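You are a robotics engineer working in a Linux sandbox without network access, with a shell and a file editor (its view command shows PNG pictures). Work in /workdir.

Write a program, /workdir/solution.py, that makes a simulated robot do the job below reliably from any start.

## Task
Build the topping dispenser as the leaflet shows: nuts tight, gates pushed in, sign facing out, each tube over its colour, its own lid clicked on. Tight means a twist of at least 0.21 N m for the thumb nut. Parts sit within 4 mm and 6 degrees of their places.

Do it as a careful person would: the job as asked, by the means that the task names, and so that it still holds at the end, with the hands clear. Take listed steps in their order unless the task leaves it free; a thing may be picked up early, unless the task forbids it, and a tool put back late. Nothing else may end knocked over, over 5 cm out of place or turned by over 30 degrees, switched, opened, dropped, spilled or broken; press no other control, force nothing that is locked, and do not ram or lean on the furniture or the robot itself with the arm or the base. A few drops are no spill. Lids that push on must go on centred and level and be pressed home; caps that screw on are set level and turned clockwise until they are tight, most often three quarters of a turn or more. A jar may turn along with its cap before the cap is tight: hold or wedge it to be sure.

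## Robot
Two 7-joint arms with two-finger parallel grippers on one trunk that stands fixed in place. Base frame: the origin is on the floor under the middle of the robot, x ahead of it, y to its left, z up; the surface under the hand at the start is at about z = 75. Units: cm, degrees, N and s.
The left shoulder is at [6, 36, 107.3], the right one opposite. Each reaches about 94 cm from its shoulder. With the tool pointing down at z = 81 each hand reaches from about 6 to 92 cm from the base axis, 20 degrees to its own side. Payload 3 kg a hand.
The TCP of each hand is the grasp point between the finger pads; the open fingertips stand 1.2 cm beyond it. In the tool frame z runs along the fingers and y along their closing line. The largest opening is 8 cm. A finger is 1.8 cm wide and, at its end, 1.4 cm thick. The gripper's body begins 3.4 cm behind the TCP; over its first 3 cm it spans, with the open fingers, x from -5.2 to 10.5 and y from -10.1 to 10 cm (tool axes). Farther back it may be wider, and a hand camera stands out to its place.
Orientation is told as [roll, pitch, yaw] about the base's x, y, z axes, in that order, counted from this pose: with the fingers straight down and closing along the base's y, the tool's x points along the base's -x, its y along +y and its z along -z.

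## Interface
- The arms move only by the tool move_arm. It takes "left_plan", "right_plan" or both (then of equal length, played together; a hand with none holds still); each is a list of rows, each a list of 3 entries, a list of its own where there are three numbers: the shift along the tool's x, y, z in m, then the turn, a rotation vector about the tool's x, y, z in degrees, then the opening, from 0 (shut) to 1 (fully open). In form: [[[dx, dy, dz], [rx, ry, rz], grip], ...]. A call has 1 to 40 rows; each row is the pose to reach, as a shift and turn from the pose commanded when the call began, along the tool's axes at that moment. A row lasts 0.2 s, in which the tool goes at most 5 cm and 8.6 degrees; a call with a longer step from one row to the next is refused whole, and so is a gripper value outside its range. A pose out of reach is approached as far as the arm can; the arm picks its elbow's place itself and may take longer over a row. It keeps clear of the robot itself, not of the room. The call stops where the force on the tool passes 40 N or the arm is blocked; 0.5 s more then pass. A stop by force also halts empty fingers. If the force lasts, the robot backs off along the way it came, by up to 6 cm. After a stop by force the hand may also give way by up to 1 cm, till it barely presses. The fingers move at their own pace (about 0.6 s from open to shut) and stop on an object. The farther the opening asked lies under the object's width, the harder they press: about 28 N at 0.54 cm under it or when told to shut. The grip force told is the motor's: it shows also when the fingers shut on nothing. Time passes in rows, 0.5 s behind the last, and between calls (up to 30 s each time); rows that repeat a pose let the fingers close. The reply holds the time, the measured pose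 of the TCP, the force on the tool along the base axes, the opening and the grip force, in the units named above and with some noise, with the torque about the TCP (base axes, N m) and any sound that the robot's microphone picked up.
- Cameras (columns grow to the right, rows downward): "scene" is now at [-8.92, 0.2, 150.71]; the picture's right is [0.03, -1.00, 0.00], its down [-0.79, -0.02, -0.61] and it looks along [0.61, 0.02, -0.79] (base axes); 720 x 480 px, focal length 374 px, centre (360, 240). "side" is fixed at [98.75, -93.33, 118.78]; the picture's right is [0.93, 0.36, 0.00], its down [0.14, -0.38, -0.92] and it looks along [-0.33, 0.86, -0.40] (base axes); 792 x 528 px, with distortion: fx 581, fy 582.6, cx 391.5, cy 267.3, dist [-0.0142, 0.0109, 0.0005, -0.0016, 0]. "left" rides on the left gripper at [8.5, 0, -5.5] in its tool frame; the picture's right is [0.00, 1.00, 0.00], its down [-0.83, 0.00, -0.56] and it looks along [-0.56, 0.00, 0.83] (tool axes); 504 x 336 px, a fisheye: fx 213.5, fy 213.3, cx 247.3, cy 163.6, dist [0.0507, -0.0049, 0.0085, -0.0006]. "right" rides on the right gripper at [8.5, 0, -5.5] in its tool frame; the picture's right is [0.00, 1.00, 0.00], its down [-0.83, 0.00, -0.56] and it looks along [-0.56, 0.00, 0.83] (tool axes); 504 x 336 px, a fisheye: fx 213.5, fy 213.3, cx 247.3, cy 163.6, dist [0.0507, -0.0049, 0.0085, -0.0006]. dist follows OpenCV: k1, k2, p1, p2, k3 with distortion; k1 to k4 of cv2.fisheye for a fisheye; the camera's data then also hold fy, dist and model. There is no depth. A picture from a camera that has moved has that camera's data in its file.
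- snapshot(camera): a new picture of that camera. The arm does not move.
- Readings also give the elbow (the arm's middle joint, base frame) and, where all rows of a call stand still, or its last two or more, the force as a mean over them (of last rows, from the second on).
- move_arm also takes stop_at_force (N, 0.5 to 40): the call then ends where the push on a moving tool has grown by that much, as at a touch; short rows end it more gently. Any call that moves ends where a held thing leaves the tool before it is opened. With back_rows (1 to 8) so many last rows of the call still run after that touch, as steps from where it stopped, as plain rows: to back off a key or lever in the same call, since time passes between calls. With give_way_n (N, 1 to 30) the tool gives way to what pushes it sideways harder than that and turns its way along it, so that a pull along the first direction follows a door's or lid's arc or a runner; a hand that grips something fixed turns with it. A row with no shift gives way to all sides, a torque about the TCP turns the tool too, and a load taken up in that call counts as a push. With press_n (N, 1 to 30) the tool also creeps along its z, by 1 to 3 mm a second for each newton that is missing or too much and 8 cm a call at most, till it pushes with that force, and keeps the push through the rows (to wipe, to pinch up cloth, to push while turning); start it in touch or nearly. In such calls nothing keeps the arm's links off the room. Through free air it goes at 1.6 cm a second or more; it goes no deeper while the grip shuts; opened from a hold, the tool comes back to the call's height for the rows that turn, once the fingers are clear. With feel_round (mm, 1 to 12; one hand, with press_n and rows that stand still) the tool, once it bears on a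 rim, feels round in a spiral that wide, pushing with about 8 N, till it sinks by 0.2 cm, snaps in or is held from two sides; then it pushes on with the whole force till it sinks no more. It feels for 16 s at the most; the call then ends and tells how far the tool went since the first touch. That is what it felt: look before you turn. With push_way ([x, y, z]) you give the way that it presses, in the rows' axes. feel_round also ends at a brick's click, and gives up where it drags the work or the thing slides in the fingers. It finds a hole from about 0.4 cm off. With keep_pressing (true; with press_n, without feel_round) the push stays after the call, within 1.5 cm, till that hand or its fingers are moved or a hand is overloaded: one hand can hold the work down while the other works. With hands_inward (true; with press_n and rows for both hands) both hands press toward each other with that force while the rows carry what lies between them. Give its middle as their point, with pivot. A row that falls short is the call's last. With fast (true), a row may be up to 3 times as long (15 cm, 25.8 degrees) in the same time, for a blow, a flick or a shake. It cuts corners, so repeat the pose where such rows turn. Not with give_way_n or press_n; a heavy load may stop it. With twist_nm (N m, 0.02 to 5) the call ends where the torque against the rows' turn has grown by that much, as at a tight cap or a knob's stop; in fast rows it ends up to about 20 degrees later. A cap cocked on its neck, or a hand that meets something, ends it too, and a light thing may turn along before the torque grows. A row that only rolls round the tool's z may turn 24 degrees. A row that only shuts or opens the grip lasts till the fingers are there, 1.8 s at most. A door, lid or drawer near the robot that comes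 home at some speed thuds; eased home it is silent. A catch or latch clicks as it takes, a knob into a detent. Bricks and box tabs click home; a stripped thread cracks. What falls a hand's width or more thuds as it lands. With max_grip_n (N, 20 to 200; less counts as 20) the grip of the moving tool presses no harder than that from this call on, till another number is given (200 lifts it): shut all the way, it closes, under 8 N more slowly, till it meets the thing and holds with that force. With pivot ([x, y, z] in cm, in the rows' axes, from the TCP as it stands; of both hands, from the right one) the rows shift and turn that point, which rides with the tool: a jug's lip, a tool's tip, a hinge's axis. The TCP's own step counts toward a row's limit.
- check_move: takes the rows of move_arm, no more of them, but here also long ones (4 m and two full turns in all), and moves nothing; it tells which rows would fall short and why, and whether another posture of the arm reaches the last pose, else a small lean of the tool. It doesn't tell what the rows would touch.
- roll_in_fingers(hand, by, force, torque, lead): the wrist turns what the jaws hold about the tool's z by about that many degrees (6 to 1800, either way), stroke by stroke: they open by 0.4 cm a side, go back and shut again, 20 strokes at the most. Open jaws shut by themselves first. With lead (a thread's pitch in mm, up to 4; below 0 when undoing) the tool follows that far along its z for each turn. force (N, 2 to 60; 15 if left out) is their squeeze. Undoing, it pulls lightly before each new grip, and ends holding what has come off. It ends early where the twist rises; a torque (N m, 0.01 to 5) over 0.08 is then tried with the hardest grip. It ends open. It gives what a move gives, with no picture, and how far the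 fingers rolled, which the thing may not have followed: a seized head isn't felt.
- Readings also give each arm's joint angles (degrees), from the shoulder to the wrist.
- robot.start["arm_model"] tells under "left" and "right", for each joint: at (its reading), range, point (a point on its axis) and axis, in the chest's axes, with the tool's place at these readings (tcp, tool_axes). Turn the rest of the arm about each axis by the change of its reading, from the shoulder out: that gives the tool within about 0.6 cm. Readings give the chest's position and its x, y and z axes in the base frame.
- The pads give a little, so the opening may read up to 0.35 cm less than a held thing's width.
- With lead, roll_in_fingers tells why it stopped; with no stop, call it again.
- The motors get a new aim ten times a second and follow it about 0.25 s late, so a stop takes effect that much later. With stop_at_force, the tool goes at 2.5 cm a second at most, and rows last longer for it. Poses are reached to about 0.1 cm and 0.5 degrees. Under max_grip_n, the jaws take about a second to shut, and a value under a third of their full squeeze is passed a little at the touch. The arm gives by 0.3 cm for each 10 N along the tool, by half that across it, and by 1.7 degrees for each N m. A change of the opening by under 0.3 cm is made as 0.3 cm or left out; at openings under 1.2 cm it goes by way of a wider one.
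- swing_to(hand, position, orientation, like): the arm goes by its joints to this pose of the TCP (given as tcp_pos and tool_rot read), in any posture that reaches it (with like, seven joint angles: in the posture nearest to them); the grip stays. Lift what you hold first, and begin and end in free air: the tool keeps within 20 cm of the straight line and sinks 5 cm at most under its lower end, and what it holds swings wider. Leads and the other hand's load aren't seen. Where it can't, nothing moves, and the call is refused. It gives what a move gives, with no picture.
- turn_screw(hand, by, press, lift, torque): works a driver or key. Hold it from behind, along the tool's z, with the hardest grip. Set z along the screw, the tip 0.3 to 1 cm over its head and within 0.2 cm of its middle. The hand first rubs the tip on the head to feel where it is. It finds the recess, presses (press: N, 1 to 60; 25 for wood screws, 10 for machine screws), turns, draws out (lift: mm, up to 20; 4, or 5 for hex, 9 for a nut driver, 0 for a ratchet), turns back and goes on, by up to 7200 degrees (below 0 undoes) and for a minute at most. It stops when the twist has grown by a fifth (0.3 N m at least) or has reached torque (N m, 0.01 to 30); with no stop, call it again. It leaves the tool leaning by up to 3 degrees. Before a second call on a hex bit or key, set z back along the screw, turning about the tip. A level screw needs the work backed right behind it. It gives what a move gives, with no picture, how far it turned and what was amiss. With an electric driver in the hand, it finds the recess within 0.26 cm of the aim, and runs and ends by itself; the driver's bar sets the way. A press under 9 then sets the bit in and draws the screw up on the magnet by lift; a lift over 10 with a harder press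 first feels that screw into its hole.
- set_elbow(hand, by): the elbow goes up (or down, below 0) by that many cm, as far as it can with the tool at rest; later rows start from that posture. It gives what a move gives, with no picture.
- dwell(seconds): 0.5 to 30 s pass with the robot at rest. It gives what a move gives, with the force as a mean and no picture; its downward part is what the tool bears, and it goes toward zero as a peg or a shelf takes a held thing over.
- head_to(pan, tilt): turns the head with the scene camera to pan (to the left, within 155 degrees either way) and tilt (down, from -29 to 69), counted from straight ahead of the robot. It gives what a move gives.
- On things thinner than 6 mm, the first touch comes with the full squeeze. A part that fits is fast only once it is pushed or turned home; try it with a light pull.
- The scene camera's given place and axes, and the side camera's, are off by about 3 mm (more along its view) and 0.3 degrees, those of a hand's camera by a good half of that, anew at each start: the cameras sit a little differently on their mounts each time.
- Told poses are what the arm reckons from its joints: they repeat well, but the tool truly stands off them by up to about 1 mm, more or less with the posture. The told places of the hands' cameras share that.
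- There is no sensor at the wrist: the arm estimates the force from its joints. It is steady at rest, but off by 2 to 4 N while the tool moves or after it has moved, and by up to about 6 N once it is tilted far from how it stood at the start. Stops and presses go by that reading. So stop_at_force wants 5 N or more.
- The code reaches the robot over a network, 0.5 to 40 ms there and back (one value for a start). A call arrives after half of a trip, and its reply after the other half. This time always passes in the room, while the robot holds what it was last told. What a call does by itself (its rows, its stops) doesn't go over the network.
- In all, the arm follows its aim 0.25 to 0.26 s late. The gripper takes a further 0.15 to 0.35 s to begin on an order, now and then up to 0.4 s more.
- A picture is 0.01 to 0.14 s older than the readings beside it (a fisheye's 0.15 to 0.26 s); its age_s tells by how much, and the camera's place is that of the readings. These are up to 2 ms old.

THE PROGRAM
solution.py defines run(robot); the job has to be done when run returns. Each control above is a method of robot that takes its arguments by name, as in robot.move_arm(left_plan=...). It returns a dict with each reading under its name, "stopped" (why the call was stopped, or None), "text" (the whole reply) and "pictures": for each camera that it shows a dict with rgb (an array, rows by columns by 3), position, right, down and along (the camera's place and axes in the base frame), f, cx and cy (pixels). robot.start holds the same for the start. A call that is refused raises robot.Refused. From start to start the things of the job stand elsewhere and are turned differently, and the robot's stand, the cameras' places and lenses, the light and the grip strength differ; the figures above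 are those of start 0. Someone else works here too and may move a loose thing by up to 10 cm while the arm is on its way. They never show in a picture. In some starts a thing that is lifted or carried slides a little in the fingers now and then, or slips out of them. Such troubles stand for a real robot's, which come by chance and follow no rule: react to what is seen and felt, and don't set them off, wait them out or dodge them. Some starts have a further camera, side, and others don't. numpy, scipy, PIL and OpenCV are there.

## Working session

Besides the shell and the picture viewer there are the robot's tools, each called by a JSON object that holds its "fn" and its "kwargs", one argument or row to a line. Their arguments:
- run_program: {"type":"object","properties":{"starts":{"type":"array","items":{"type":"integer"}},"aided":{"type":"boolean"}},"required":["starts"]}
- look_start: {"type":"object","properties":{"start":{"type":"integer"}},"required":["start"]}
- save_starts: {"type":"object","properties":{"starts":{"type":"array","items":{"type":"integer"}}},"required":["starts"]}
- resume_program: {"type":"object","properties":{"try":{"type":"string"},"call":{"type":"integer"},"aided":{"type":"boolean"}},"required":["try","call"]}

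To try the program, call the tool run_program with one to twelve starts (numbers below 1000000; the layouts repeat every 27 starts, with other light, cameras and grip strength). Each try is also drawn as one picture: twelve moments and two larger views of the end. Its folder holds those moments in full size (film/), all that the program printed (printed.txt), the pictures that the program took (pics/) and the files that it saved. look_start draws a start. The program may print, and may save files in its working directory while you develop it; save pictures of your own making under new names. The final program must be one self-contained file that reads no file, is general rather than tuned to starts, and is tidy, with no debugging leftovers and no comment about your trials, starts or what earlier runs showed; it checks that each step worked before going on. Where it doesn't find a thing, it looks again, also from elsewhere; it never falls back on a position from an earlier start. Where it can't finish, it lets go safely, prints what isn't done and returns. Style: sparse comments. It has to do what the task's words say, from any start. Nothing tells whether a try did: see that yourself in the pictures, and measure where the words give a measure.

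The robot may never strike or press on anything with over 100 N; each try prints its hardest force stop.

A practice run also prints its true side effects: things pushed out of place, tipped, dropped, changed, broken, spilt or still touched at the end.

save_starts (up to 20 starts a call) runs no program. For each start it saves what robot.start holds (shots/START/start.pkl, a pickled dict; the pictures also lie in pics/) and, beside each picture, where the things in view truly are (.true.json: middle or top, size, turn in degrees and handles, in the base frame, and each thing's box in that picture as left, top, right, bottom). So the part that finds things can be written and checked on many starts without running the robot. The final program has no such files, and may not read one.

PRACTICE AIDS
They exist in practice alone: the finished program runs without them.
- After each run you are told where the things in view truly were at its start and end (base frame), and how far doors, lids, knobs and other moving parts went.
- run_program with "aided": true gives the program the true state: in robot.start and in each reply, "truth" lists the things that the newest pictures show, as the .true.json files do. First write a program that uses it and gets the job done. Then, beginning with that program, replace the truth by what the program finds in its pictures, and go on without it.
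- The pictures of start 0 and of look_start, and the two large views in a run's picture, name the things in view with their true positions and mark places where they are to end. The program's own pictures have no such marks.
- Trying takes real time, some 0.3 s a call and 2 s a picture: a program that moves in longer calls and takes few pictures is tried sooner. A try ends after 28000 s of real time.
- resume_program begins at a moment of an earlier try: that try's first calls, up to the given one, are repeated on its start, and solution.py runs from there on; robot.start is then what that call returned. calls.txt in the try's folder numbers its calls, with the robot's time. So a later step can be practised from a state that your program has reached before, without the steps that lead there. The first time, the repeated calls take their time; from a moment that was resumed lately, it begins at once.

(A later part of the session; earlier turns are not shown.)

```bash
cd /workdir && cat src/50_arm*
```

```text
# ---------------------------------------------------------------- arms

FINGERS_DOWN = np.diag([-1.0, 1.0, -1.0, 1.0])
UPPER_ARM, FOREARM, FOREARM_KINK = 32.66, 39.28, np.radians(12.1)
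WRIST_OFFSET, FLANGE_TO_TCP = 8.8, 21.0
FOREARM_BALLS = np.array([(0, 0, 5.7), (0, 4, 5.7), (0, 8, 6), (5, 9, 4.8), (10, 8, 4.6), (15, 6.5, 5), (19, 3.5, 6.2),
                          (23, 0, 6.5), (29, 0, 6.5)])  # back from the wrist, toward the side link, radius
ARM_BALLS = 18
JOINT_MARGINS = (8, 8, 8, 2, 8, 8, 6)
RISES = np.array([0, 3, 6, 10, 15, 21, 28])
FULLY_OPEN, FINGERTIP = 8.0, 1.2
GENTLE, FIRM = 20, 200
PICTURE_AGE = 0.4


def pointing_down(position, yaw=0.0, pitch=0.0, roll=0.0):
    return shift(*position) @ turn(z=yaw) @ turn(y=pitch) @ turn(x=roll) @ FINGERS_DOWN


def lean_of(tool):
    return 180 - tilt_of(tool)


def balls(points, radius):
    return np.column_stack([points, np.full(len(points), radius)])


@lru_cache(maxsize=None)
def hand_balls(gap):
    """The hand and the last link as balls (x, y, z, radius) in the tool frame."""
    body = [Box(span(2.2), span(10), (-5, -3.5)), Box(span(2.9), span(10), (-10.5, -5.5)),
            Box((-5.1, -3), span(1.5), (-7.7, -4.1)), Box((7.5, 10.4), span(1.4), (-8, -4.7)),
            Box((3, 8), span(1), (-10, -7.5))]
    parts = [balls(solid.skin(1.0), 0.3) for solid in body]
    for side in SIDES:
        for thickness, z in ((1.4, (-0.9, 1.2)), (1.9, (-1.9, -1.3)), (2.5, (-3.4, -2.2))):
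            parts.append(balls(Box(span(0.9), (side * gap / 2, side * (gap / 2 + thickness)), z).skin(0.5), 0))
    parts += [balls([(0, 0, z) for z in (-13, -17, -21, -25)], 5), balls([(-5, 5 * side, -12.6) for side in SIDES], 2.5)]
    return np.vstack(parts)


def coarse(own):
    """Fewer and larger balls for an arm."""
    return np.vstack([own[:-ARM_BALLS:7] + (0, 0, 0, 0.5), own[-ARM_BALLS:]])


def clearance(first, second):
    return (cdist(first[:, :3], second[:, :3]) - first[:, 3:] - second[:, 3]).min()


def over_table(own):
    return (own[:, 2] - own[:, 3]).min() - TABLE_Z


class Hand:
    """One arm: its readings, what it holds and where it can go."""

    def __init__(self, rig, name):
        self.rig, self.name = rig, name
        self.side = 1 if name == "left" else -1
        self.shoulder = np.array(rig.reply["chest position"]) + (6, 36 * self.side, 0)
        self.opening = FULLY_OPEN
        picture, told = rig.reply["pictures"][name], np.eye(4)
        told[:3] = np.column_stack([picture[key] for key in ("right", "down", "along", "position")])
        self.mount = inverse(self.pose) @ told
        self.grey = self.load = self.hold = self.grip = None
        self.failures, self.alone = [], {self: np.eye(4)}
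        self.model = {key: np.array(value, float) for key, value in rig.robot.start["arm_model"][name].items()}

    def reading(self, key):
        return np.array(self.rig.reply[f"{self.name}_{key}"], float)

    @property
    def pose(self):
        roll, pitch, yaw = self.reading("tool_rot")
        return pointing_down(self.reading("tcp_pos"), yaw, pitch, roll)

    @property
    def gap(self):
        return float(self.reading("finger_gap"))

    @property
    def rest(self):
        outward = self.side * self.rig.bench.table.pose[1, 3] + TABLE_HALF[1] - 16
        return pointing_down((46, self.side * np.clip(outward, 37, 50), 112))

    def posture(self, pose):
        """The joint angles with the elbow up, the slack to their limits, and the elbow, wrist and forearm axis."""
        along = pose[:3, 2]
        flange = pose[:3, 3] - FLANGE_TO_TCP * along
        crank = unit((flange - self.shoulder) * (1, 1, 0))
        for _ in range(3):
            offset = flange - WRIST_OFFSET * crank - self.shoulder
            reach, out = np.linalg.norm(offset), unit(offset * (1, 1, 0))
            corner = np.arccos(np.clip((FOREARM ** 2 + reach ** 2 - UPPER_ARM ** 2) / (2 * FOREARM * reach), -1, 1))
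            dip = corner - np.arcsin(offset[2] / reach)
            bend = np.arctan2(-along[2], along @ out) - dip - FOREARM_KINK
            slope = dip + FOREARM_KINK + min(bend - 0.2, 0)
            forearm = np.cos(slope) * out - np.sin(slope) * UP
            crank = unit(forearm - along * (forearm @ along))
        wrist = self.shoulder + offset
        elbow = wrist + FOREARM * (np.sin(dip) * UP - np.cos(dip) * out)
        left = np.array([-out[1], out[0], 0])
        lift = np.degrees(np.arctan2((elbow - self.shoulder) @ out, elbow[2] - self.shoulder[2])) - 14.6
        twist = np.degrees(np.arctan2(along @ left, -along @ (np.sin(slope) * out + np.cos(slope) * UP)))
        roll = np.degrees(np.arctan2(-crank @ pose[:3, 1], -crank @ pose[:3, 0]))
        joints = [-self.side * np.degrees(np.arctan2(out[1], out[0])), lift, 0, 90 + np.degrees(slope) - lift,
                  -self.side * twist, np.degrees(np.arccos(forearm @ along)), wrapped(self.side * roll + 45) - 45]
        slack = min(71.7 - reach, reach - 23.5, (np.degrees(bend) - 10) / 3, (80 - abs(twist)) / 5,
                    (140 - joints[5]) / 3, (154 - abs(joints[6] + 45)) / 4)
        return joints, slack, (elbow, wrist, forearm)

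    def slack(self, pose):
        return self.posture(pose)[1]

    def chain(self, joints):
        """The tool's pose, and a point and the axis of each joint."""
        frame, points, axes = shift(*self.rig.reply["chest position"]), [], []
        for point, axis, angle in zip(self.model["point"], self.model["axis"], joints - self.model["at"]):
            points.append(apply(frame, point))
            axes.append(frame[:3, :3] @ axis)
            frame = frame @ shift(*point) @ turn(*axis * angle) @ shift(*-point)
        tool = shift(*self.model["tcp"])
        tool[:3, :3] = self.model["tool_axes"].T
        return frame @ tool, np.array(points), np.array(axes)

    def follow(self, path):
        """The arm's places along a path as the robot's least joint motion leads it, or None near a limit.

        At a joint's limit the robot would throw its elbow aside.
        """
        joints, arms = self.reading("joint angles"), []
        if max(apart(self.pose, path[0])) > 10:
            joints = np.array(self.posture(path[0])[0])
        low, high = self.model["range"].T
        margins = np.minimum(JOINT_MARGINS, np.minimum(joints - low, high - joints) - 1.5).clip(-0.5)
        for pose in path:
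            for _ in range(2 if arms else 6):
                tool, points, axes = self.chain(joints)
                jacobian = np.vstack([np.radians(np.cross(axes, tool[:3, 3] - points)).T, axes.T])
                joints = joints + jacobian.T @ np.linalg.solve(jacobian @ jacobian.T + 1e-4 * np.eye(6),
                                                               difference(tool, pose))
            if (np.minimum(joints - low, high - joints) < margins).any():
                return None
            arms.append((points[3], points[4], axes[4] * np.sign(axes[4] @ (points[4] - points[3]))))
        return arms

    def balls(self, pose, gap, arm=None):
        elbow, wrist, forearm = arm or self.posture(pose)[2]
        aside = self.side * unit(np.cross(pose[:3, 2], forearm))
        link = np.column_stack([wrist + FOREARM_BALLS[:, :2] @ [-forearm, aside], FOREARM_BALLS[:, 2]])
        hand = hand_balls(round(gap, 1)).copy()
        hand[:, :3] = apply(pose, hand[:, :3])
        return np.vstack([hand, link, balls(elbow + np.outer((-5, 0, 5), unit(np.cross(wrist - elbow, forearm))), 7.3)])


class Rig:
    """The robot: its plain moves, its pictures and its ways round the things on the bench."""

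    def __init__(self, robot):
        self.robot, self.reply = robot, dict(robot.start)
        self.hands = [Hand(self, "left"), Hand(self, "right")]
        self.bench, self.lost, self.heard = None, [], ""

    def other(self, hand):
        return self.hands[hand is self.hands[0]]

    def call(self, control, **arguments):
        try:
            reply = getattr(self.robot, control)(**arguments)
        except self.robot.Refused as refusal:
            raise Trouble(f"{control} was refused: {refusal}") from None
        self.reply.update(reply)
        self.heard += "".join(line for line in reply["text"].splitlines() if line.startswith("heard"))
        for hand in self.hands:
            if hand.load:
                self.bench.relocate(hand.load, hand.pose @ hand.hold)
        return reply

    def plans(self, paths):
        length, plans = max(map(len, paths.values())), {}
        for hand, path in paths.items():
            back = inverse(hand.pose)
            steps = [back @ path[min(k, len(path) - 1)] for k in range(length)]
            plans[f"{hand.name}_plan"] = [[(step[:3, 3] / 100).tolist(), rotvec(step).tolist(),
                                           float(np.clip(hand.opening / FULLY_OPEN, 0, 1))] for step in steps]
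        return plans

    def safe(self, hand, path, room):
        """Whether a path keeps the joints off their limits and the arm off the tall things."""
        arms = hand.follow(path)
        if not arms or not self.bench:
            return bool(arms)
        rooms = [self.rooms(hand.balls(pose, 0, arm)[-ARM_BALLS:], self.bench.tall).min() for pose, arm in zip(path, arms)]
        return min(rooms) > min(room, rooms[0] - 0.2)

    def play(self, paths, **options):
        """Runs the hands along their paths. Tells whether a touch that was asked for has ended the move."""
        if not all(self.safe(hand, [hand.pose] + path, -0.4) for hand, path in paths.items()):
            raise Trouble("a move wouldn't be safe for the arm")
        for first in range(0, max(map(len, paths.values())), 40):
            part = {hand: path[first:first + 40] or [hand.pose] for hand, path in paths.items()}
            reply = self.call("move_arm", **self.plans(part), **options)
            stopped = reply["stopped"]
            for hand in paths:
                if hand.load and (hand.gap < 0.35 * hand.grip.width or "left the tool" in (stopped or "")):
                    self.lost.append(hand.load)
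                    hand.load = None
                    raise Trouble(f"the {self.lost[-1].kind.name} has slipped")
            if "out of reach" in reply["text"]:
                raise Trouble("a pose was out of reach")
            if stopped and not options:
                raise Trouble(f"a move was stopped: {stopped}")
            if stopped:
                return True
        return False

    def move(self, hand, goal, step=2.5, **options):
        return self.play({hand: between(hand.pose, goal, step, 7)}, **options)

    def settle_at(self, hand, goal, points=((0, 0, 0),), way=UP):
        """Moves to a pose, and again till some points in the tool frame are on their lines along the way."""
        for tolerance in (0.05, 0.05, 0.06, 0.07, 0.08, 0.1):
            self.move(hand, goal)
            error = np.linalg.norm(np.cross(apply(hand.pose, points) - apply(goal, points), way), axis=1).max()
            if error < tolerance:
                break
        if tolerance > 0.07: log("   settle", tolerance, error)  #DEV

    def set_jaws(self, hand, opening, squeeze=FIRM):
        hand.opening = min(opening, FULLY_OPEN)
        self.play({hand: [hand.pose] * 3}, max_grip_n=squeeze)

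    def carry(self, team, path, **options):
        return self.play({hand: [pose @ offset for pose in path] for hand, offset in team.items()}, **options)

    def look(self, hand):
        time.sleep(PICTURE_AGE)
        picture = self.call("snapshot", camera=hand.name)["pictures"][hand.name]
        view = View(picture, hand.pose, hand.mount, hand.gap, hand.grey)
        view.carried = [(hand.load.kind.shape, hand.load.pose)] if hand.load else []
        return view

    def rooms(self, own, things):
        """The distances of some balls, up to 3 cm, from each thing. Those of the fingers count threefold."""
        rooms = np.full(len(things), 3.0)
        for k, thing in enumerate(things):
            offsets = own[:, :3] - thing.centre
            near = own[np.einsum("ij,ij->i", offsets, offsets) < (thing.kind.shape.radius + own[:, 3] + 3) ** 2]
            if len(near):
                rooms[k] = ((thing.distance(near[:, :3]) - near[:, 3]) * np.where(near[:, 3], 1, 3)).min(initial=3)
        return rooms

    def arms_apart(self, poses):
        return clearance(*[coarse(hand.balls(poses.get(hand, hand.pose), hand.opening)) for hand in self.hands])

    def route(self, team, start, goal, load=None, hold=np.eye(4)):
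        """A frame's way up, across and down that keeps clear of everything, or None.

        The team tells where each tool is in that frame, and the hold where the load is.
        """
        carried = [load, *self.bench.riders(load)] if load else []
        things = [self.bench.wall, *self.bench.others(*carried)]
        cargo = np.vstack([np.zeros((0, 3))] + [apply(hold @ inverse(load.pose), thing.surface(300)) for thing in carried])

        def room(pose, arms):
            tools = {hand: pose @ offset for hand, offset in team.items()}
            own = [hand.balls(tools[hand], max(hand.gap, hand.opening), arm) for hand, arm in zip(team, arms)]
            return min(*self.rooms(np.vstack(own + [balls(apply(pose, cargo), 0.01)]), things), self.arms_apart(tools))

        def slack(pose):
            return min(hand.slack(pose @ offset) for hand, offset in team.items())

        def rise(pose, height):
            way = between(pose, raised(pose, max(height - pose[2, 3], 0)), 2.6 * pace, 7)
            return list(itertools.takewhile(lambda each: slack(each) > least_slack + 0.1, [pose] + way))

        lowest = TABLE_Z + (2 + max(pose[2, 3] - apply(pose, cargo)[:, 2].min() for pose in (start, goal)) if load else 12)
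        least_slack, pace = min(0, slack(start) - 0.2, slack(goal) - 0.2), 1 / len(team)
        home = np.mean([hand.shoulder[:2] for hand in team], axis=0) * 0.6 + (56, 0)
        for detour, height, long_way in itertools.product((0, 0.4, 1), lowest + RISES, (0, 1)):
            up, down = rise(start, height), rise(goal, height)[::-1]
            across = between(up[-1], down[0], (2.8 if detour else 3.8) * pace, 7.5 * pace, long_way)
            if detour:
                bulge = ((*home, height) - across[len(across) // 2][:3, 3]) * (detour, detour, 1)
                across += [across[-1]] * int(np.linalg.norm(bulge) * 2 - len(across))
                across = [shift(*bulge * np.sin(np.pi * k / len(across))) @ pose for k, pose in enumerate(across, 1)]
            up, down = up[1:], down[1:]
            path = [start] + up + across + down
            if all(slack(pose) > least_slack for pose in path):
                arms = [hand.follow([pose @ offset for pose in path]) for hand, offset in team.items()]
                if all(arms):
                    states = list(zip(path, zip(*arms)))
                    first, top, over, last = [room(*states[k]) for k in (0, len(up), -len(down) - 1, -1)]
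                    needs = ([min(0.2, first - 0.3)] * len(up) + [np.clip(min(top, over) - 0.3, 0.2, 1.2)] * len(across)
                             + [np.clip(last - 0.3, 0, 0.2)] * len(down))
                    if all(room(*state) > need for state, need in zip(states[1:], needs)):
                        return path[1:]
        return None

    def travel(self, hand, goal, opening=None):
        path = self.route(hand.alone, hand.pose, goal, hand.load, hand.hold)
        if path is None:
            raise Trouble(f"the {hand.name} hand has no free way")
        self.play({hand: path + [goal]})
        if opening not in (None, hand.opening):
            self.set_jaws(hand, opening)

    def park(self, hand):
        if max(apart(hand.pose, hand.rest)) > 3:
            self.travel(hand, hand.rest)
        if np.abs(hand.reading("joint angles") - hand.posture(hand.rest)[0]).max() > 15:
            self.straighten(hand, hand.rest[:3, 3])

    def straighten(self, hand, position):
        """Points the tool straight down in free air, with the elbow up."""
        self.call("swing_to", hand=hand.name, position=position.tolist(), orientation=[0, 0, 0],
                  like=[float(angle) for angle in hand.posture(pointing_down(position))[0]])

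    def make_ready(self, hand):
        """Gets the other arm out of the way, and straightens this one if its elbow has wandered."""
        self.park(self.other(hand))
        if abs(hand.reading("joint angles")[2]) > 25:
            self.park(hand)
```

```bash
cd /workdir && cat src/60_plan*
```

```text
# ---------------------------------------------------------------- planning

PITCHES = [0] + [side * angle for angle in (10, 15, 20, 30, 38, 45, 60, 75, 90, 105, 120, 135, 150) for side in SIDES]
FURNITURE = (LEAFLET, EASEL_FOOT, RACK, HOLDER, SIGN)
IN_CLIPS = shift(0, CLIP_Y, BASE_TOP)
SIGN_SPAN, SIGN_LEAN, SIGN_SPLAY = 14.15, 23, 6
BRACES = ((PITCH, ROW_Y, 13.9, 0), (14.3, -4.6, BASE_TOP, 0.3), (POST_X, ROW_Y, 12.4, 1.5))  # x, y, z and a cost
BRACE_GAP = 1.5
POST_GRIP_Z, POST_WIDTH, FRICTION_RADIUS = 8.9, 1.8, 13.6


@dataclass
class Seat:
    """Where a part belongs on its parent, how deep it goes in along which of its axes, and how much of that is stiff."""
    parent: Thing
    offset: np.ndarray
    depth: float
    stiff: float = 0.0
    axis: tuple = (0, 0, -1)
    gripping: bool = False

    def pose(self, short=0.0):
        return self.parent.pose @ self.offset @ shift(*-short * np.array(self.axis))

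    @property
    def way(self):
        return self.pose()[:3, :3] @ self.axis


@dataclass
class Grasp:
    """A way to bring a part to a goal: take is the tool in the part's frame, hold the part in the tool's."""
    cost: float
    hand: Hand
    grip: Grip
    take: np.ndarray
    hold: np.ndarray
    goal: np.ndarray


class Site:
    """A pose in which a part is taken or put, with the best tool pose there for each way of holding it."""

    def __init__(self, rig, thing, pose, most_lean=50, ignored=()):
        self.rig, self.part, self.most_lean = rig, Thing(thing.kind, pose), most_lean
        self.things = rig.bench.others(thing, *rig.bench.riders(thing), *ignored)
        self.hands, self.run_up = rig.hands, [np.zeros(3)]
        self.stance = lru_cache(maxsize=None)(self.stance)

    def strain(self, hand, tool):
        if lean_of(tool) > self.most_lean + 3 or hand not in self.hands:
            return np.inf
        joints, slack = hand.posture(tool)[:2]
        if slack < 0.4 or (slack := min(slack, hand.slack(raised(tool, 12)))) < 0.4:
            return np.inf
        failures = [angle for distance, angle in (apart(pose, tool) for pose in hand.failures) if distance < 3]
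        if len(failures) > 2:
            return np.inf
        return ((lean_of(tool) / 20) ** 2 + 1.5 / (slack + 0.5) + abs(joints[6]) / 400
                + max(-hand.side * tool[1, 3], 0) / 20 + sum(1 + 5 * ramp(angle, 90, 0) for angle in failures))

    def crowding(self, hand, tool, gap):
        own = hand.balls(tool, gap)
        if over_table(own) < 0.1 or self.rig.rooms(own, [self.part])[0] < 0.1:
            return np.inf
        own = np.vstack([own + (*offset, 0) for offset in self.run_up])
        rooms = self.rig.rooms(own, self.things)
        other = self.rig.other(hand)
        if rooms.min() < 0.35 or self.rig.arms_apart({hand: raised(tool, 20), other: other.rest}) < 2:
            return np.inf
        above = np.vstack([coarse(own) + (0, 0, height, 0) for height in range(0, 26, 3)])
        approach = self.rig.rooms(above, self.rig.bench.tall).min()
        return np.inf if approach < 0.2 else (np.maximum(2 - rooms, 0) ** 2).sum() + (3 - approach) ** 2 / 2

    def stance(self, hand, grip, yaw, pitch):
        hold = pointing_down(grip.centre, yaw, pitch)
        tools = [self.part.pose @ symmetry @ hold for symmetry in self.part.kind.symmetries]
        best = np.inf, None
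        for strain, k in sorted((self.strain(hand, tool), k) for k, tool in enumerate(tools)):
            if strain >= best[0]:
                break
            cost = strain + self.crowding(hand, tools[k], grip.width + grip.play)
            if cost < best[0]:
                best = cost, tools[k]
        return best

    def open(self):
        return any(self.stance(hand, grip, yaw, pitch)[1] is not None for pitch in PITCHES
                   for grip in self.part.kind.grips for hand in self.rig.hands for yaw in grip.yaws)


def post_of(stand, side):
    return apply(stand, (side * POST_X, ROW_Y, POST_GRIP_Z))


def swivelled(pose, pivot, angle):
    return shift(*pivot) @ turn(z=angle) @ shift(*-pivot) @ pose


def towed(stand, side, goal):
    """The stand's poses as one post is drawn straight to where it is in the goal."""
    way, poses = post_of(goal, side) - post_of(stand, side), [stand]
    count = int(np.linalg.norm(way)) + 1
    for _ in range(count):
        post = post_of(poses[-1], side)
        lever = (post - poses[-1][:3, 3]) * (1, 1, 0)
        spin = np.cross(lever, way / count)[2] / (FRICTION_RADIUS ** 2 + lever @ lever)
        poses.append(shift(*way / count) @ swivelled(poses[-1], post, np.degrees(spin)))
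    return poses


def swung(stand, side, goal):
    """The stand's poses as one post is led round the other till the stand is turned like the goal."""
    angle = wrapped(yaw_of(goal) - yaw_of(stand))
    return [swivelled(stand, post_of(stand, -side), part) for part in np.linspace(0, angle, int(abs(angle) / 2) + 2)]


class Planner:
    """Chooses grasps, stopovers and the stand's place. It moves nothing."""

    def __init__(self, rig):
        self.rig, self.bench = rig, rig.bench

    def site(self, thing, pose=None, most_lean=50):
        return Site(self.rig, thing, thing.pose if pose is None else pose, most_lean)

    def target(self, thing, seat):
        site = self.site(thing, seat.pose(), 20)
        if seat.gripping:  # the other hand needs room at its own end of the stand
            offset = (seat.pose() - self.bench.the(BRIDGE).pose)[1, 3]
            site.hands = [hand for hand in site.hands if hand.side * offset > -2]
            site.run_up = np.outer(spread(-seat.depth - 1, 0, 2.1), seat.way)
        return site

    def grasp(self, source, target):
        best = None
        for pitch, grip, hand in itertools.product(PITCHES, source.part.kind.grips, self.rig.hands):
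            if abs(abs(pitch) - tilt_of(target.part.pose)) > target.most_lean + 3:
                continue
            for yaw in grip.yaws:
                bound = (best.cost if best else 1000) - grip.cost
                if ((abs(pitch) - tilt_of(target.part.pose)) / 20) ** 2 < bound:
                    first, take = source.stance(hand, grip, yaw, pitch)
                    second, put = target.stance(hand, grip, yaw, pitch) if first < bound else (np.inf, None)
                    if first + second < bound:
                        best = Grasp(first + second + grip.cost, hand, grip, inverse(source.part.pose) @ take,
                                     inverse(put) @ target.part.pose, target.part.pose)
        return best

    def resting_places(self, thing, rest, near, reserved=(), yaw_step=30):
        kind = thing.kind
        things = [self.bench.wall, *self.bench.others(thing), *reserved]
        for point in self.bench.free_spots(thing, near, reserved):
            for yaw in range(0, max(kind.period, 1) if tilt_of(rest) < 1 else 360, yaw_step):
                pose = shift(*point) @ turn(z=yaw) @ rest
                skin = apply(pose, thinned(kind.shape.skin, 150))
                if on_table(self.bench.table, skin, 2) and self.rig.rooms(balls(skin, 0.01), things).min() > 1.5:
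                    yield pose

    def righting(self, thing, site):
        """A move that leaves a tipped part less tipped where it lies."""
        kind, pose = thing.kind, site.part.pose
        for tilt in sorted({0, *kind.rights_itself, *(round(tilt_of(way)) for way in kind.tipped)}):
            if tilt < tilt_of(pose) - 20:
                goal = pose @ turn(*tilt_axis(pose) * (tilt - tilt_of(pose)))
                if grasp := self.grasp(site, self.site(thing, raised(kind.resting(goal), TABLE_Z))):
                    return grasp
        return None

    def stopover(self, thing, target=None, reserved=()):
        """A move to a place on the table from which the target is in reach, or where the part can be righted."""
        source, kind = self.site(thing), thing.kind
        near = [thing.centre, target.part.centre if target else (55, thing.centre[1], TABLE_Z)]
        if tilt_of(thing.pose) > 20:
            near += [(55, thing.centre[1] / 2, TABLE_Z)]
        leaning = [turn(*angle * tilt_axis(thing.pose)) for angle in kind.rights_itself]
        ways = [way for way in (*leaning, *kind.tipped) if tilt_of(way) < tilt_of(thing.pose) + 5]
        for rest in [np.eye(4), *map(kind.resting, ways)]:
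            options = []
            for pose in itertools.islice(self.resting_places(thing, rest, near, reserved), 400):
                site = self.site(thing, pose)
                first = second = self.grasp(source, site)
                if first and tilt_of(rest) > 40:
                    second = self.righting(thing, site)
                elif first and target and tilt_of(thing.pose) < 20:
                    second = self.grasp(site, target)
                if second:
                    options.append((first.cost + second.cost + 0.1 * len(options), first))
                if len(options) == 6:
                    break
            if options:
                return min(options, key=lambda option: option[0])[1]
        return None

    def parking(self, hand):
        """A free place on the table for a hand's load as it is held."""
        thing = hand.load
        rests = [np.eye(4), *map(thing.kind.resting, thing.kind.tipped)]
        for rest in sorted(rests, key=lambda rest: lean_of(rest @ inverse(hand.hold))):
            for pose in itertools.islice(self.resting_places(thing, rest, [thing.centre]), 400):
                for symmetry in thing.kind.symmetries:
                    site, tool = self.site(thing, pose @ symmetry), pose @ symmetry @ inverse(hand.hold)
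                    if site.strain(hand, tool) < np.inf and site.crowding(hand, raised(tool, 0.3), hand.gap + 1) < 5:
                        return pose @ symmetry
        raise Trouble(f"there is no place to put the {thing.kind.name} down")

    def crowders(self, thing):
        """The fewest loose neighbours that have to go before a thing can be taken."""
        loose = [other for other in self.bench.others(thing) if other.kind in SMALL and not other.parent]
        near = sorted(loose, key=lambda other: np.linalg.norm(other.centre - thing.centre) - other.kind.shape.radius)
        groups = (group for count in range(4) for group in itertools.combinations(near[:5], count))
        return next((group for group in groups if Site(self.rig, thing, thing.pose, 50, group).open()), ())

    def brace(self, hand, push):
        """Where a hand's fingertips can bear on the dispenser, clear of the other hand's poses in a push."""
        rig, stand = self.rig, self.bench.the(STAND).pose
        pusher = np.vstack([coarse(rig.other(hand).balls(tool, 5)) for tool in push])
        middle, options = apply(inverse(stand), push[-1][:3, 3])[0], []
        for (x, y, z, cost), side, yaw, pitch in itertools.product(BRACES, SIDES, range(0, 360, 30), range(-60, 61, 15)):
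            tool = stand @ pointing_down((side * x, y, z), yaw, pitch) @ shift(0.9 * np.sign(pitch), 0, -FINGERTIP)
            if min(hand.slack(tool), hand.slack(raised(tool, 8))) > 1 and abs(side * x - middle) > 3:
                own = np.vstack([coarse(hand.balls(raised(tool, height), BRACE_GAP)) for height in (0, 3)])
                if (room := min(clearance(own, pusher), 4)) > 0.7:
                    lever = 3 * (abs(side * x - middle) > 16)
                    options.append((cost + lever + 6 / room + (pitch / 45) ** 2 + 1 / hand.slack(tool), tool))
        for _, tool in sorted(options, key=lambda option: option[0]):
            own = hand.balls(raised(tool, 0.4), BRACE_GAP)
            if (min(over_table(own), *rig.rooms(own, [self.bench.wall, *self.bench.things])) > 0.9
                    and rig.route(hand.alone, hand.pose, raised(tool, 2))):
                log("  brace", len(options), _, hand.name, P(inverse(stand) @ tool), tool[:3, 2], clearance(own, pusher))  #DEV
                return tool
        raise Trouble("the other hand can't hold the stand")

    def sign_team(self, stand, wider=0.0):
        """The tools in the sign's frame as the backs of two open fingers press on its ends, clear of the bridge."""
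        ends = {hand: hand.side * np.sign(stand[1, 0]) for hand in self.rig.hands}
        return {hand: pointing_down((end * (SIGN_SPAN + wider), -1.25, 2.75), 90 - end * SIGN_SPLAY, -SIGN_LEAN)
                for hand, end in ends.items()}

    def stand_slack(self, stand):
        """The least reach that the arms have to spare in the steps, with the stand in this pose."""
        slack = min(hand.slack(raised(stand @ IN_CLIPS @ offset, height))
                    for hand, offset in self.sign_team(stand).items() for height in (0, 8))
        for x, z in itertools.product((-POST_X, 0, POST_X), (4, 30)):
            if slack > 0:
                tool = pointing_down(apply(stand, (x, 0, z)))
                slack = min(slack, max(hand.slack(tool) for hand in self.rig.hands) - 2)
        return slack

    def roomy(self, stand, room):
        tools = {hand: stand @ IN_CLIPS @ offset for hand, offset in self.sign_team(stand).items()}
        own = np.vstack([hand.balls(tool, FULLY_OPEN) for hand, tool in tools.items()])
        things = [self.bench.wall, *self.bench.every(LEAFLET, RACK)]
        turning = np.vstack([circle(*post_of(stand, side) + 7 * UP, 10.8, 2)[:, :3] for side in SIDES])
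        return (self.rig.rooms(np.vstack([own, balls(turning, 0.1)]), things).min() > room
                and self.rig.arms_apart(tools) > 1 + room)

    def post_grip(self, poses, side):
        """A hand and its path that lead a post through the stand's poses, closing along the way."""
        posts = np.array([post_of(pose, side) for pose in poses])
        headings = [np.degrees(np.arctan2(y, x)) for x, y, _ in np.gradient(posts, axis=0)]
        things = [self.bench.wall, *self.bench.every(*FURNITURE, TUBE)]
        for pitch, hand, yaw in itertools.product((0, -15, 15, -30, 30), self.rig.hands, (-90, 90)):
            path = [pointing_down(post, heading + yaw, pitch) for post, heading in zip(posts, headings)]
            checked = path[::3] + [path[-1], raised(path[0], 8), raised(path[-1], 8)]
            if (all(hand.slack(tool) > 0.8 for tool in checked)
                    and all(self.rig.rooms(hand.balls(tool, 4), things).min() > 0.8 for tool in checked)):
                return hand, path
        return None, None

    def in_the_way(self, poses, margin=1.5):
        things = self.bench.others(self.bench.the(STAND))
        skins = [thing.surface(int(12 * thing.kind.shape.radius)) for thing in things]
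        points, base = np.vstack(skins), STAND.shape.solids[0]
        room = np.min([base.distance(apply(inverse(pose), points) * (1, 1, 0)) for pose in poses[::-3]], axis=0)
        owners = np.repeat(np.arange(len(things)), list(map(len, skins)))
        before = base.distance(apply(inverse(poses[0]), points) * (1, 1, 0))
        return [things[k] for k in np.unique(owners[room < np.minimum(margin, before - 0.2)])]

    def stand_move(self):
        """The post to draw first, the goal, the poses on the way and the parts to clear, for the easiest move."""
        stand = self.bench.the(STAND).pose

        def length(goal):
            return sum(np.linalg.norm(post_of(goal, side) - post_of(stand, side)) for side in SIDES)

        goals = [shift(x, y, stand[2, 3]) @ turn(z=side * 90 + yaw) for x in np.arange(48, 77, 1.5)
                 for y in range(-24, 25, 2) for side in SIDES for yaw in range(-30, 31, 10)]
        least, best = np.inf, None
        for goal in sorted(goals, key=length):
            if length(goal) >= least:
                break
            if self.stand_slack(goal) < 2 or not self.roomy(goal, 1.5):
                continue
            for side in SIDES:
                first = towed(stand, side, goal)
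                second = swung(first[-1], -side, goal)
                blocking = self.in_the_way(first + second)
                cost = length(goal) + sum(np.inf if thing.kind in FURNITURE else 5 + 2 * thing.kind.shape.radius
                                          for thing in blocking)
                if cost < least and self.post_grip(first, side)[0] and self.post_grip(second, -side)[0]:
                    least, best = cost, (side, goal, first + second, blocking)
        if best is None:
            raise Trouble("there is no place for the stand")
        return best

    def sign_in_reach(self, sign, pose, margin=1.2):
        """Whether both hands can take the sign in this pose and bring it over the clips."""
        stand = self.bench.the(STAND).pose
        team, things = self.sign_team(stand), [self.bench.wall, *self.bench.others(*self.bench.every(SIGN, HOLDER))]
        tools = {hand: pose @ offset for hand, offset in self.sign_team(stand, 1).items()}
        return (all(hand.slack(raised(tool, height)) > margin for hand, tool in tools.items() for height in (0, 6))
                and all(self.rig.rooms(hand.balls(tool, FULLY_OPEN), things).min() > margin for hand, tool in tools.items())
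                and self.rig.arms_apart(tools) > 1.5 + margin
                and self.rig.route(team, raised(pose, 2), raised(stand @ IN_CLIPS, 3), sign) is not None)

    def holder_move(self, holder, sign):
        """A move of the holder that brings the sign within reach of both hands."""
        source = self.site(holder, most_lean=20)
        for pose in self.resting_places(holder, np.eye(4), [holder.centre], yaw_step=15):
            if self.sign_in_reach(sign, pose @ IN_HOLDER) and (grasp := self.grasp(source, self.site(holder, pose))):
                return grasp
        return None
```

```bash
cd /workdir && cat src/20_parts* src/45_bench*
```

```text
# ---------------------------------------------------------------- the kit

SIDES = (-1, 1)
COLUMNS = (-1, 0, 1)
PITCH = 7.6
ROW_Y = 0.7
POST_X = 14.0
CLIP_Y = -4.9
BASE_TOP = 1.6
POST_TOP = 9.4
TRAY_FLOOR = 0.4
BRIDGE_TOP = POST_TOP + 1.2
FLAVOURS = ("brown", "pink", "green")


@dataclass(frozen=True)
class Grip:
    """Where the TCP goes on a part, how wide the part is there, and the hand's turns about the part's z."""
    centre: tuple
    width: float
    yaws: tuple = (0,)
    cost: float = 0.0
    play: float = 1.6


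@dataclass(eq=False)
class Kind:
    name: str
    shape: Shape
    period: int = 360  # of its symmetry about z, 0 if it is round
    grips: tuple = ()
    tipped: tuple = ()  # other ways to lie than upright
    rights_itself: tuple = ()  # tilts from which it drops back upright
    leads: tuple = ((0, 0, 0),)  # the points that enter its seat first
    twins: tuple = ()  # turns after which it looks nearly the same

    @cached_property
    def symmetries(self):
        return [turn(z=yaw) for yaw in range(0, 360, self.period or 15)]

    def resting(self, rotation):
        return shift(z=-apply(rotation, self.shape.skin)[:, 2].min()) @ rotation


@dataclass(eq=False)
class Thing:
    kind: Kind
    pose: np.ndarray
    score: float = 1.0
    flavour: str = None
    parent: "Thing" = None

    @property
    def centre(self):
        return apply(self.pose, self.kind.shape.centre)

    def distance(self, points):
        return self.kind.shape.distance(apply(inverse(self.pose), points))

    def surface(self, count=10000):
        return apply(self.pose, thinned(self.kind.shape.skin, count))


def span(half, middle=0.0):
    return middle - half, middle + half


def stand_shape():
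    rib, clip = (BASE_TOP, BASE_TOP + 0.4), (BASE_TOP, 2.8)
    solids = [Box(span(15.74), span(6.03), (0, 1.43), "black")]
    for side in SIDES:
        solids += [Round((BASE_TOP, POST_TOP), 0.9, at=(side * POST_X, ROW_Y)),
                   Round((POST_TOP, 11.65), 0.37, at=(side * POST_X, ROW_Y)),
                   Box(span(6.05), span(0.14, ROW_Y + side * 4.05), rib),
                   Box(span(0.14, side * 11.85), span(2.5, ROW_Y), rib),
                   Box(span(0.15, side * 9.25), span(0.62, CLIP_Y), clip)]
        solids += [Box(span(0.84, side * 8.26), span(0.16, CLIP_Y + cheek * 0.46), clip) for cheek in SIDES]
    return Shape(solids)


def tray_shape():
    solids = [Box(span(11.2), span(3.4), (0, 0.28), "grey", drawn=False)]
    solids += [Round((0.28, 0.72), 2.94, bore=2.67, at=(k * PITCH, 0)) for k in COLUMNS]
    for side, (half, z) in itertools.product(SIDES, ((3.42, (0.2, 0.7)), (3.55, (0.7, 1.2)), (3.66, (1.2, 1.6)))):
        solids += [Box(span(7.8 + half), span(0.05, side * half), z, drawn=False),
                   Box(span(0.05, side * (7.8 + half)), span(half), z, drawn=False)]
    return Shape(solids, [rectangle(7.8 + half, half, z, 0.3) for half, z in ((3.77, 1.6), (3.58, 1.6), (3.32, 0.28))])


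def bridge_shape():
    ribs = [Box(span(0.125, k * PITCH + side * 2.645), span(2.2), (1.2, 1.6), drawn=False)
            for k in COLUMNS for side in SIDES]
    holes = [(k * PITCH, 0, 1.15, -9) for k in COLUMNS] + [(side * POST_X, 0, 0.45, -9) for side in SIDES]
    return Shape([Box(span(15.7), span(2.8), (0, 1.2), "wood", holes=holes)] + ribs)


def valve_shape():
    return Shape([Round((0, 2.2), 1.06), Box(span(2.4), span(2.5), (2.2, 2.66), "grey"),
                  *[Box((side * 1.59, side * 2.4), span(2.5), (2.66, 3.52)) for side in SIDES],
                  Box(span(2.4), span(2.5), (3.52, 4.04), "grey"), Round((4.04, 5.5), 2.06, bore=1.6)], step=0.2)


def sign_shape():
    labels = [Box(span(2.8, 6 * k), (-0.23, -0.2), (1.4, 2.5), colour, drawn=False)
              for k, colour in enumerate(FLAVOURS, -1)]
    return Shape([Box(span(9), span(0.2), (0, 2.6))] + labels, step=0.2)


def cup_shape():
    return Shape([Round((0, 0.33), 2.45), Round((0.33, 3.15), 2.45, "grey", bore=2.16)], step=0.2)


def gate_shape():
    return Shape([Box(span(1.39), (-1.85, 2.88), (0, 0.7), "orange"),
                  Box(span(1.39), (2.88, 3.19), (0.17, 0.53), drawn=False),
                  Box(span(1.36), (-3.18, -1.85), (0, 2.53), "orange")],
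                 [segment((-1.39, 3.19, z), (1.39, 3.19, z), 0.2) for z in (0.17, 0.53)], step=0.2)


def tube_shape():
    return Shape([Round((0, 1.85), 1.48, "filled"), Round((1.85, 3.05), (1.48, 2.48), "filled"),
                  Round((3.05, 7.5), 2.48, "filled"), Round((7.5, 9.2), 2.48)], step=0.2)


def holder_shape():
    rails = [Box(span(6), (side * 0.35, side * 0.94), (0.56, 1.56), "wood") for side in SIDES]
    return Shape([Box(span(6), span(2.2), (0, 0.56), "wood")] + rails)


def axial_grips(width, *heights, yaws=(0,)):
    return tuple(Grip((0, 0, z), width, yaws, 0.3 * k) for k, z in enumerate(heights))


ON_SIDE, UPSIDE_DOWN = turn(x=90), turn(x=180)
ACROSS = (90, 270)
STAND = Kind("stand", stand_shape())
TRAY = Kind("crumb tray", tray_shape(), 180,
            tuple(Grip((x, 3.6, z), 0.3, (0, 180), z + abs(x)) for x in (0, -4, 4, -8, 8) for z in (1.95, 2.15)))
BRIDGE = Kind("bridge", bridge_shape(), 180,
              axial_grips(5.6, 1.4, 1.7) + tuple(Grip((x, 0, z), 5.54, ACROSS, z + x / 4, 0.66)
                                                for x in (0, PITCH) for z in (2.46, 2.6, 2.7)),
              leads=((-POST_X, 0, 0), (POST_X, 0, 0)))
CUP = Kind("cup", cup_shape(), 0, axial_grips(4.9, 2.95, 3.25, 2.0, 1.3), (ON_SIDE, UPSIDE_DOWN), (15, 30))
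NUT = Kind("thumb nut", Shape([Round((0.4, 1.77), 1.46, "black", bore=0.39), Round((0, 0.4), 0.9)], step=0.2), 0,
           axial_grips(2.95, 1.6, 1.95), (ON_SIDE,), (15, 30))
VALVE = Kind("valve body", valve_shape(), 180,
             axial_grips(4.1, 5.45, 5.75, yaws=range(0, 180, 15))
             + (Grip((0, 0, 3.7), 4.8, (90,), -3), Grip((0, 0, 3.7), 5.0, cost=-3)),
             tuple(turn(*axis) for tilt in (56, 90, 103) for axis in ((tilt, 0), (0, tilt))) + (UPSIDE_DOWN,),
             twins=(turn(z=90),))
GATE = Kind("slide gate", gate_shape(), 360,
            (Grip((0, -2.9, 2.0), 2.8, ACROSS), Grip((0, -2.5, 1.9), 2.8, ACROSS, 0.3),
             Grip((0, -3.4, 2.0), 2.8, ACROSS, 1.5), Grip((0, -2.52, 2.4), 1.35, (0, 180), 0.5)),
            (turn(y=90), turn(y=-90), turn(x=90), turn(x=-160)), (15, 30), ((-1.4, 3.2, 0), (1.4, 3.2, 0)))
TUBE = Kind("tube", tube_shape(), 0, axial_grips(5.0, 7.4, 8.4, 6.0, 4.6), (ON_SIDE,))
LIDS = [Kind(f"{colour} lid", Shape([Round((0, 1.37), 2.79, colour)], step=0.2), 0,
             axial_grips(5.6, 1.4, 1.7), (ON_SIDE,), (15, 30)) for colour in FLAVOURS]
SIGN = Kind("sign", sign_shape(), 360, (Grip((0, 0, 2.6), 0.4, (0, 180)),), (turn(x=90), turn(x=-90)))
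HOLDER = Kind("sign holder", holder_shape(), 360, (Grip((0, 0, 1.95), 1.9, (0, 180)), Grip((0, 0, 2.2), 1.9, (0, 180), 0.5)))
IN_HOLDER = shift(z=0.6)
RACK_FLOOR = 0.65
RACK_HOLES = [(8.2 * k, y, radius, RACK_FLOOR) for k in COLUMNS for y, radius in ((4, 1.64), (-4, 1.25))]
RACK = Kind("rack", Shape([Box(span(11.5), span(7), (0, 2.75), "wood", holes=RACK_HOLES)]))
LEAFLET = Kind("leaflet", Shape([Box(span(21), (0, 0.1), (0.5, 30.5), "grey")],
                                [segment((x, 0, 1.3), (x, 0, 27.4), 0.6) for x in (-10.1, 0, 10.1)]
                                + [segment((-20, 0, z), (20, 0, z), 0.6) for z in (10, 18.7, 27.4)], step=0.6))
LEAFLET_LEAN = turn(x=-30)
EASEL_FOOT = Kind("easel", Shape([Box(span(21), (0, 18.5), (0, 0.5))], step=1))
TABLE_HALF = np.array([40.5, 60.0])
TABLE = Kind("table", Shape([Box(*map(span, TABLE_HALF), (-0.1, 0), "grey")], step=1.5), 180)
ELBOW_ROOM = Kind("room for a hand", Shape([Round((-5, 10), 11)], step=3))
WALL = Kind("wall", Shape([Box(span(150), (0, 40), (0, 100))], step=10))


LARGE = (STAND, RACK, BRIDGE, HOLDER, TRAY)
SMALL = (*LIDS, *(TUBE, GATE, CUP, VALVE) * 3, NUT, NUT)
SURE, SEEN, POSSIBLE, FAINT = 0.42, 0.3, 0.22, 0.15


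class Bench:
    """What stands where on the table."""

    def __init__(self, views):
        sweep = Sweep(views, (15, -95), (118, 95))
        self.table = Thing(TABLE, sweep.proposals(TABLE, np.eye(4), 1, yaws=(-20, 20))[0][1])
        rim = apply(self.table.pose, TABLE.shape.skin)[:, :2]
        self.area = rim.min(0) - 2, rim.max(0) + 2
        sweep = Sweep(views, *self.area)
        leaflet = max(candidates(LEAFLET, [LEAFLET_LEAN], sweep, [], self.table, 8), key=lambda thing: thing.score)
        ends = [self.table.pose @ turn(z=yaw) @ shift(y=TABLE_HALF[1]) for yaw in (0, 180)]
        self.things = [leaflet, Thing(EASEL_FOOT, leaflet.pose @ inverse(LEAFLET_LEAN))]
        self.wall = Thing(WALL, min(ends, key=lambda end: self.clutter(end, views)))

    def clutter(self, end, views):
        """How much is to be seen beyond an end of the table. A wall shows nothing."""
        x, z = np.meshgrid(spread(-38, 38, 0.5), spread(11, 20, 3))
        points = apply(end, np.dstack([x, 0 * x, z]))
        changes = []
        for view in views:
            pixels = view.project(points)
            seen = view.covers(pixels, 8) & view.unhidden(points.reshape(-1, 3), self.blockers()).reshape(x.shape)
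            seen = cv2.erode(seen.astype(np.uint8), np.ones((1, 9), np.uint8)) > 0
            changes.extend(np.abs(np.diff(view.tones(pixels).mean(2)))[seen[:, 1:]] > 0.08)
        return np.mean(changes)

    @property
    def tall(self):
        return [self.wall, self.the(LEAFLET)]

    def blockers(self, *ignored):
        return [(thing.kind.shape, thing.pose) for thing in self.others(*ignored)]

    def others(self, *ignored):
        return [thing for thing in self.things if thing not in ignored]

    def every(self, *kinds):
        return [thing for thing in self.things if thing.kind in kinds]

    def the(self, kind):
        return self.every(kind)[0]

    def riders(self, thing):
        direct = [other for other in self.things if other.parent is thing]
        return direct + [rider for other in direct for rider in self.riders(other)]

    def relocate(self, thing, pose):
        change = pose @ inverse(thing.pose)
        for rider in self.riders(thing):
            rider.pose = change @ rider.pose
        thing.pose = pose

    def search(self, wanted, views, known, area=None):
        """Looks for the wanted kinds (with repeats) between the known things. Returns what it found."""
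        area, wanted, count, known = area or self.area, list(wanted), len(known), list(known)

        def gather(kinds, sweep, tipped=False):
            return [thing for kind in dict.fromkeys(kinds) for thing in candidates(
                kind, [np.eye(4), *map(kind.resting, kind.tipped * tipped)], sweep, known, self.table,
                2 + 2 * wanted.count(kind))]

        sweep = Sweep(views, *area, [thing for thing in known if thing.kind not in (RACK, HOLDER)])
        for kind in [kind for kind in LARGE if kind in wanted]:
            accept(gather([kind], sweep), wanted, known, POSSIBLE)
        racked = [thing for rack in known if rack.kind is RACK for thing in in_rack(set(wanted), rack, sweep, known)]
        for tipped, least in ((False, SURE), (True, POSSIBLE)):
            if wanted:
                sweep = Sweep(views, *area, known)
                accept(racked + gather(wanted, sweep, tipped), wanted, known, least)
        for thing in known[count:]:
            sunk = thing.surface()[:, 2].min() - TABLE_Z
            thing.pose = raised(thing.pose, (RACK_FLOOR if thing in racked else 0) - sunk)
        return known[count:]

    def free_spots(self, thing, near, reserved=()):
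        """Places on the table for a thing, first the roomy ones that lie near the given points."""
        marks = [spread(6 - half, half - 6, 3) for half in TABLE_HALF]
        points = apply(self.table.pose, list(itertools.product(*marks, [0])))
        room = np.min([other.distance(points + 0.3 * UP) for other in [self.wall, *self.others(thing), *reserved]], 0)
        room -= min(thing.kind.shape.radius, 5)
        cost = np.maximum(6 - room, 0) ** 2 + sum(np.linalg.norm(points - point, axis=1) for point in near) / 3
        return [points[k] for k in np.argsort(cost) if room[k] > 0.5]
```

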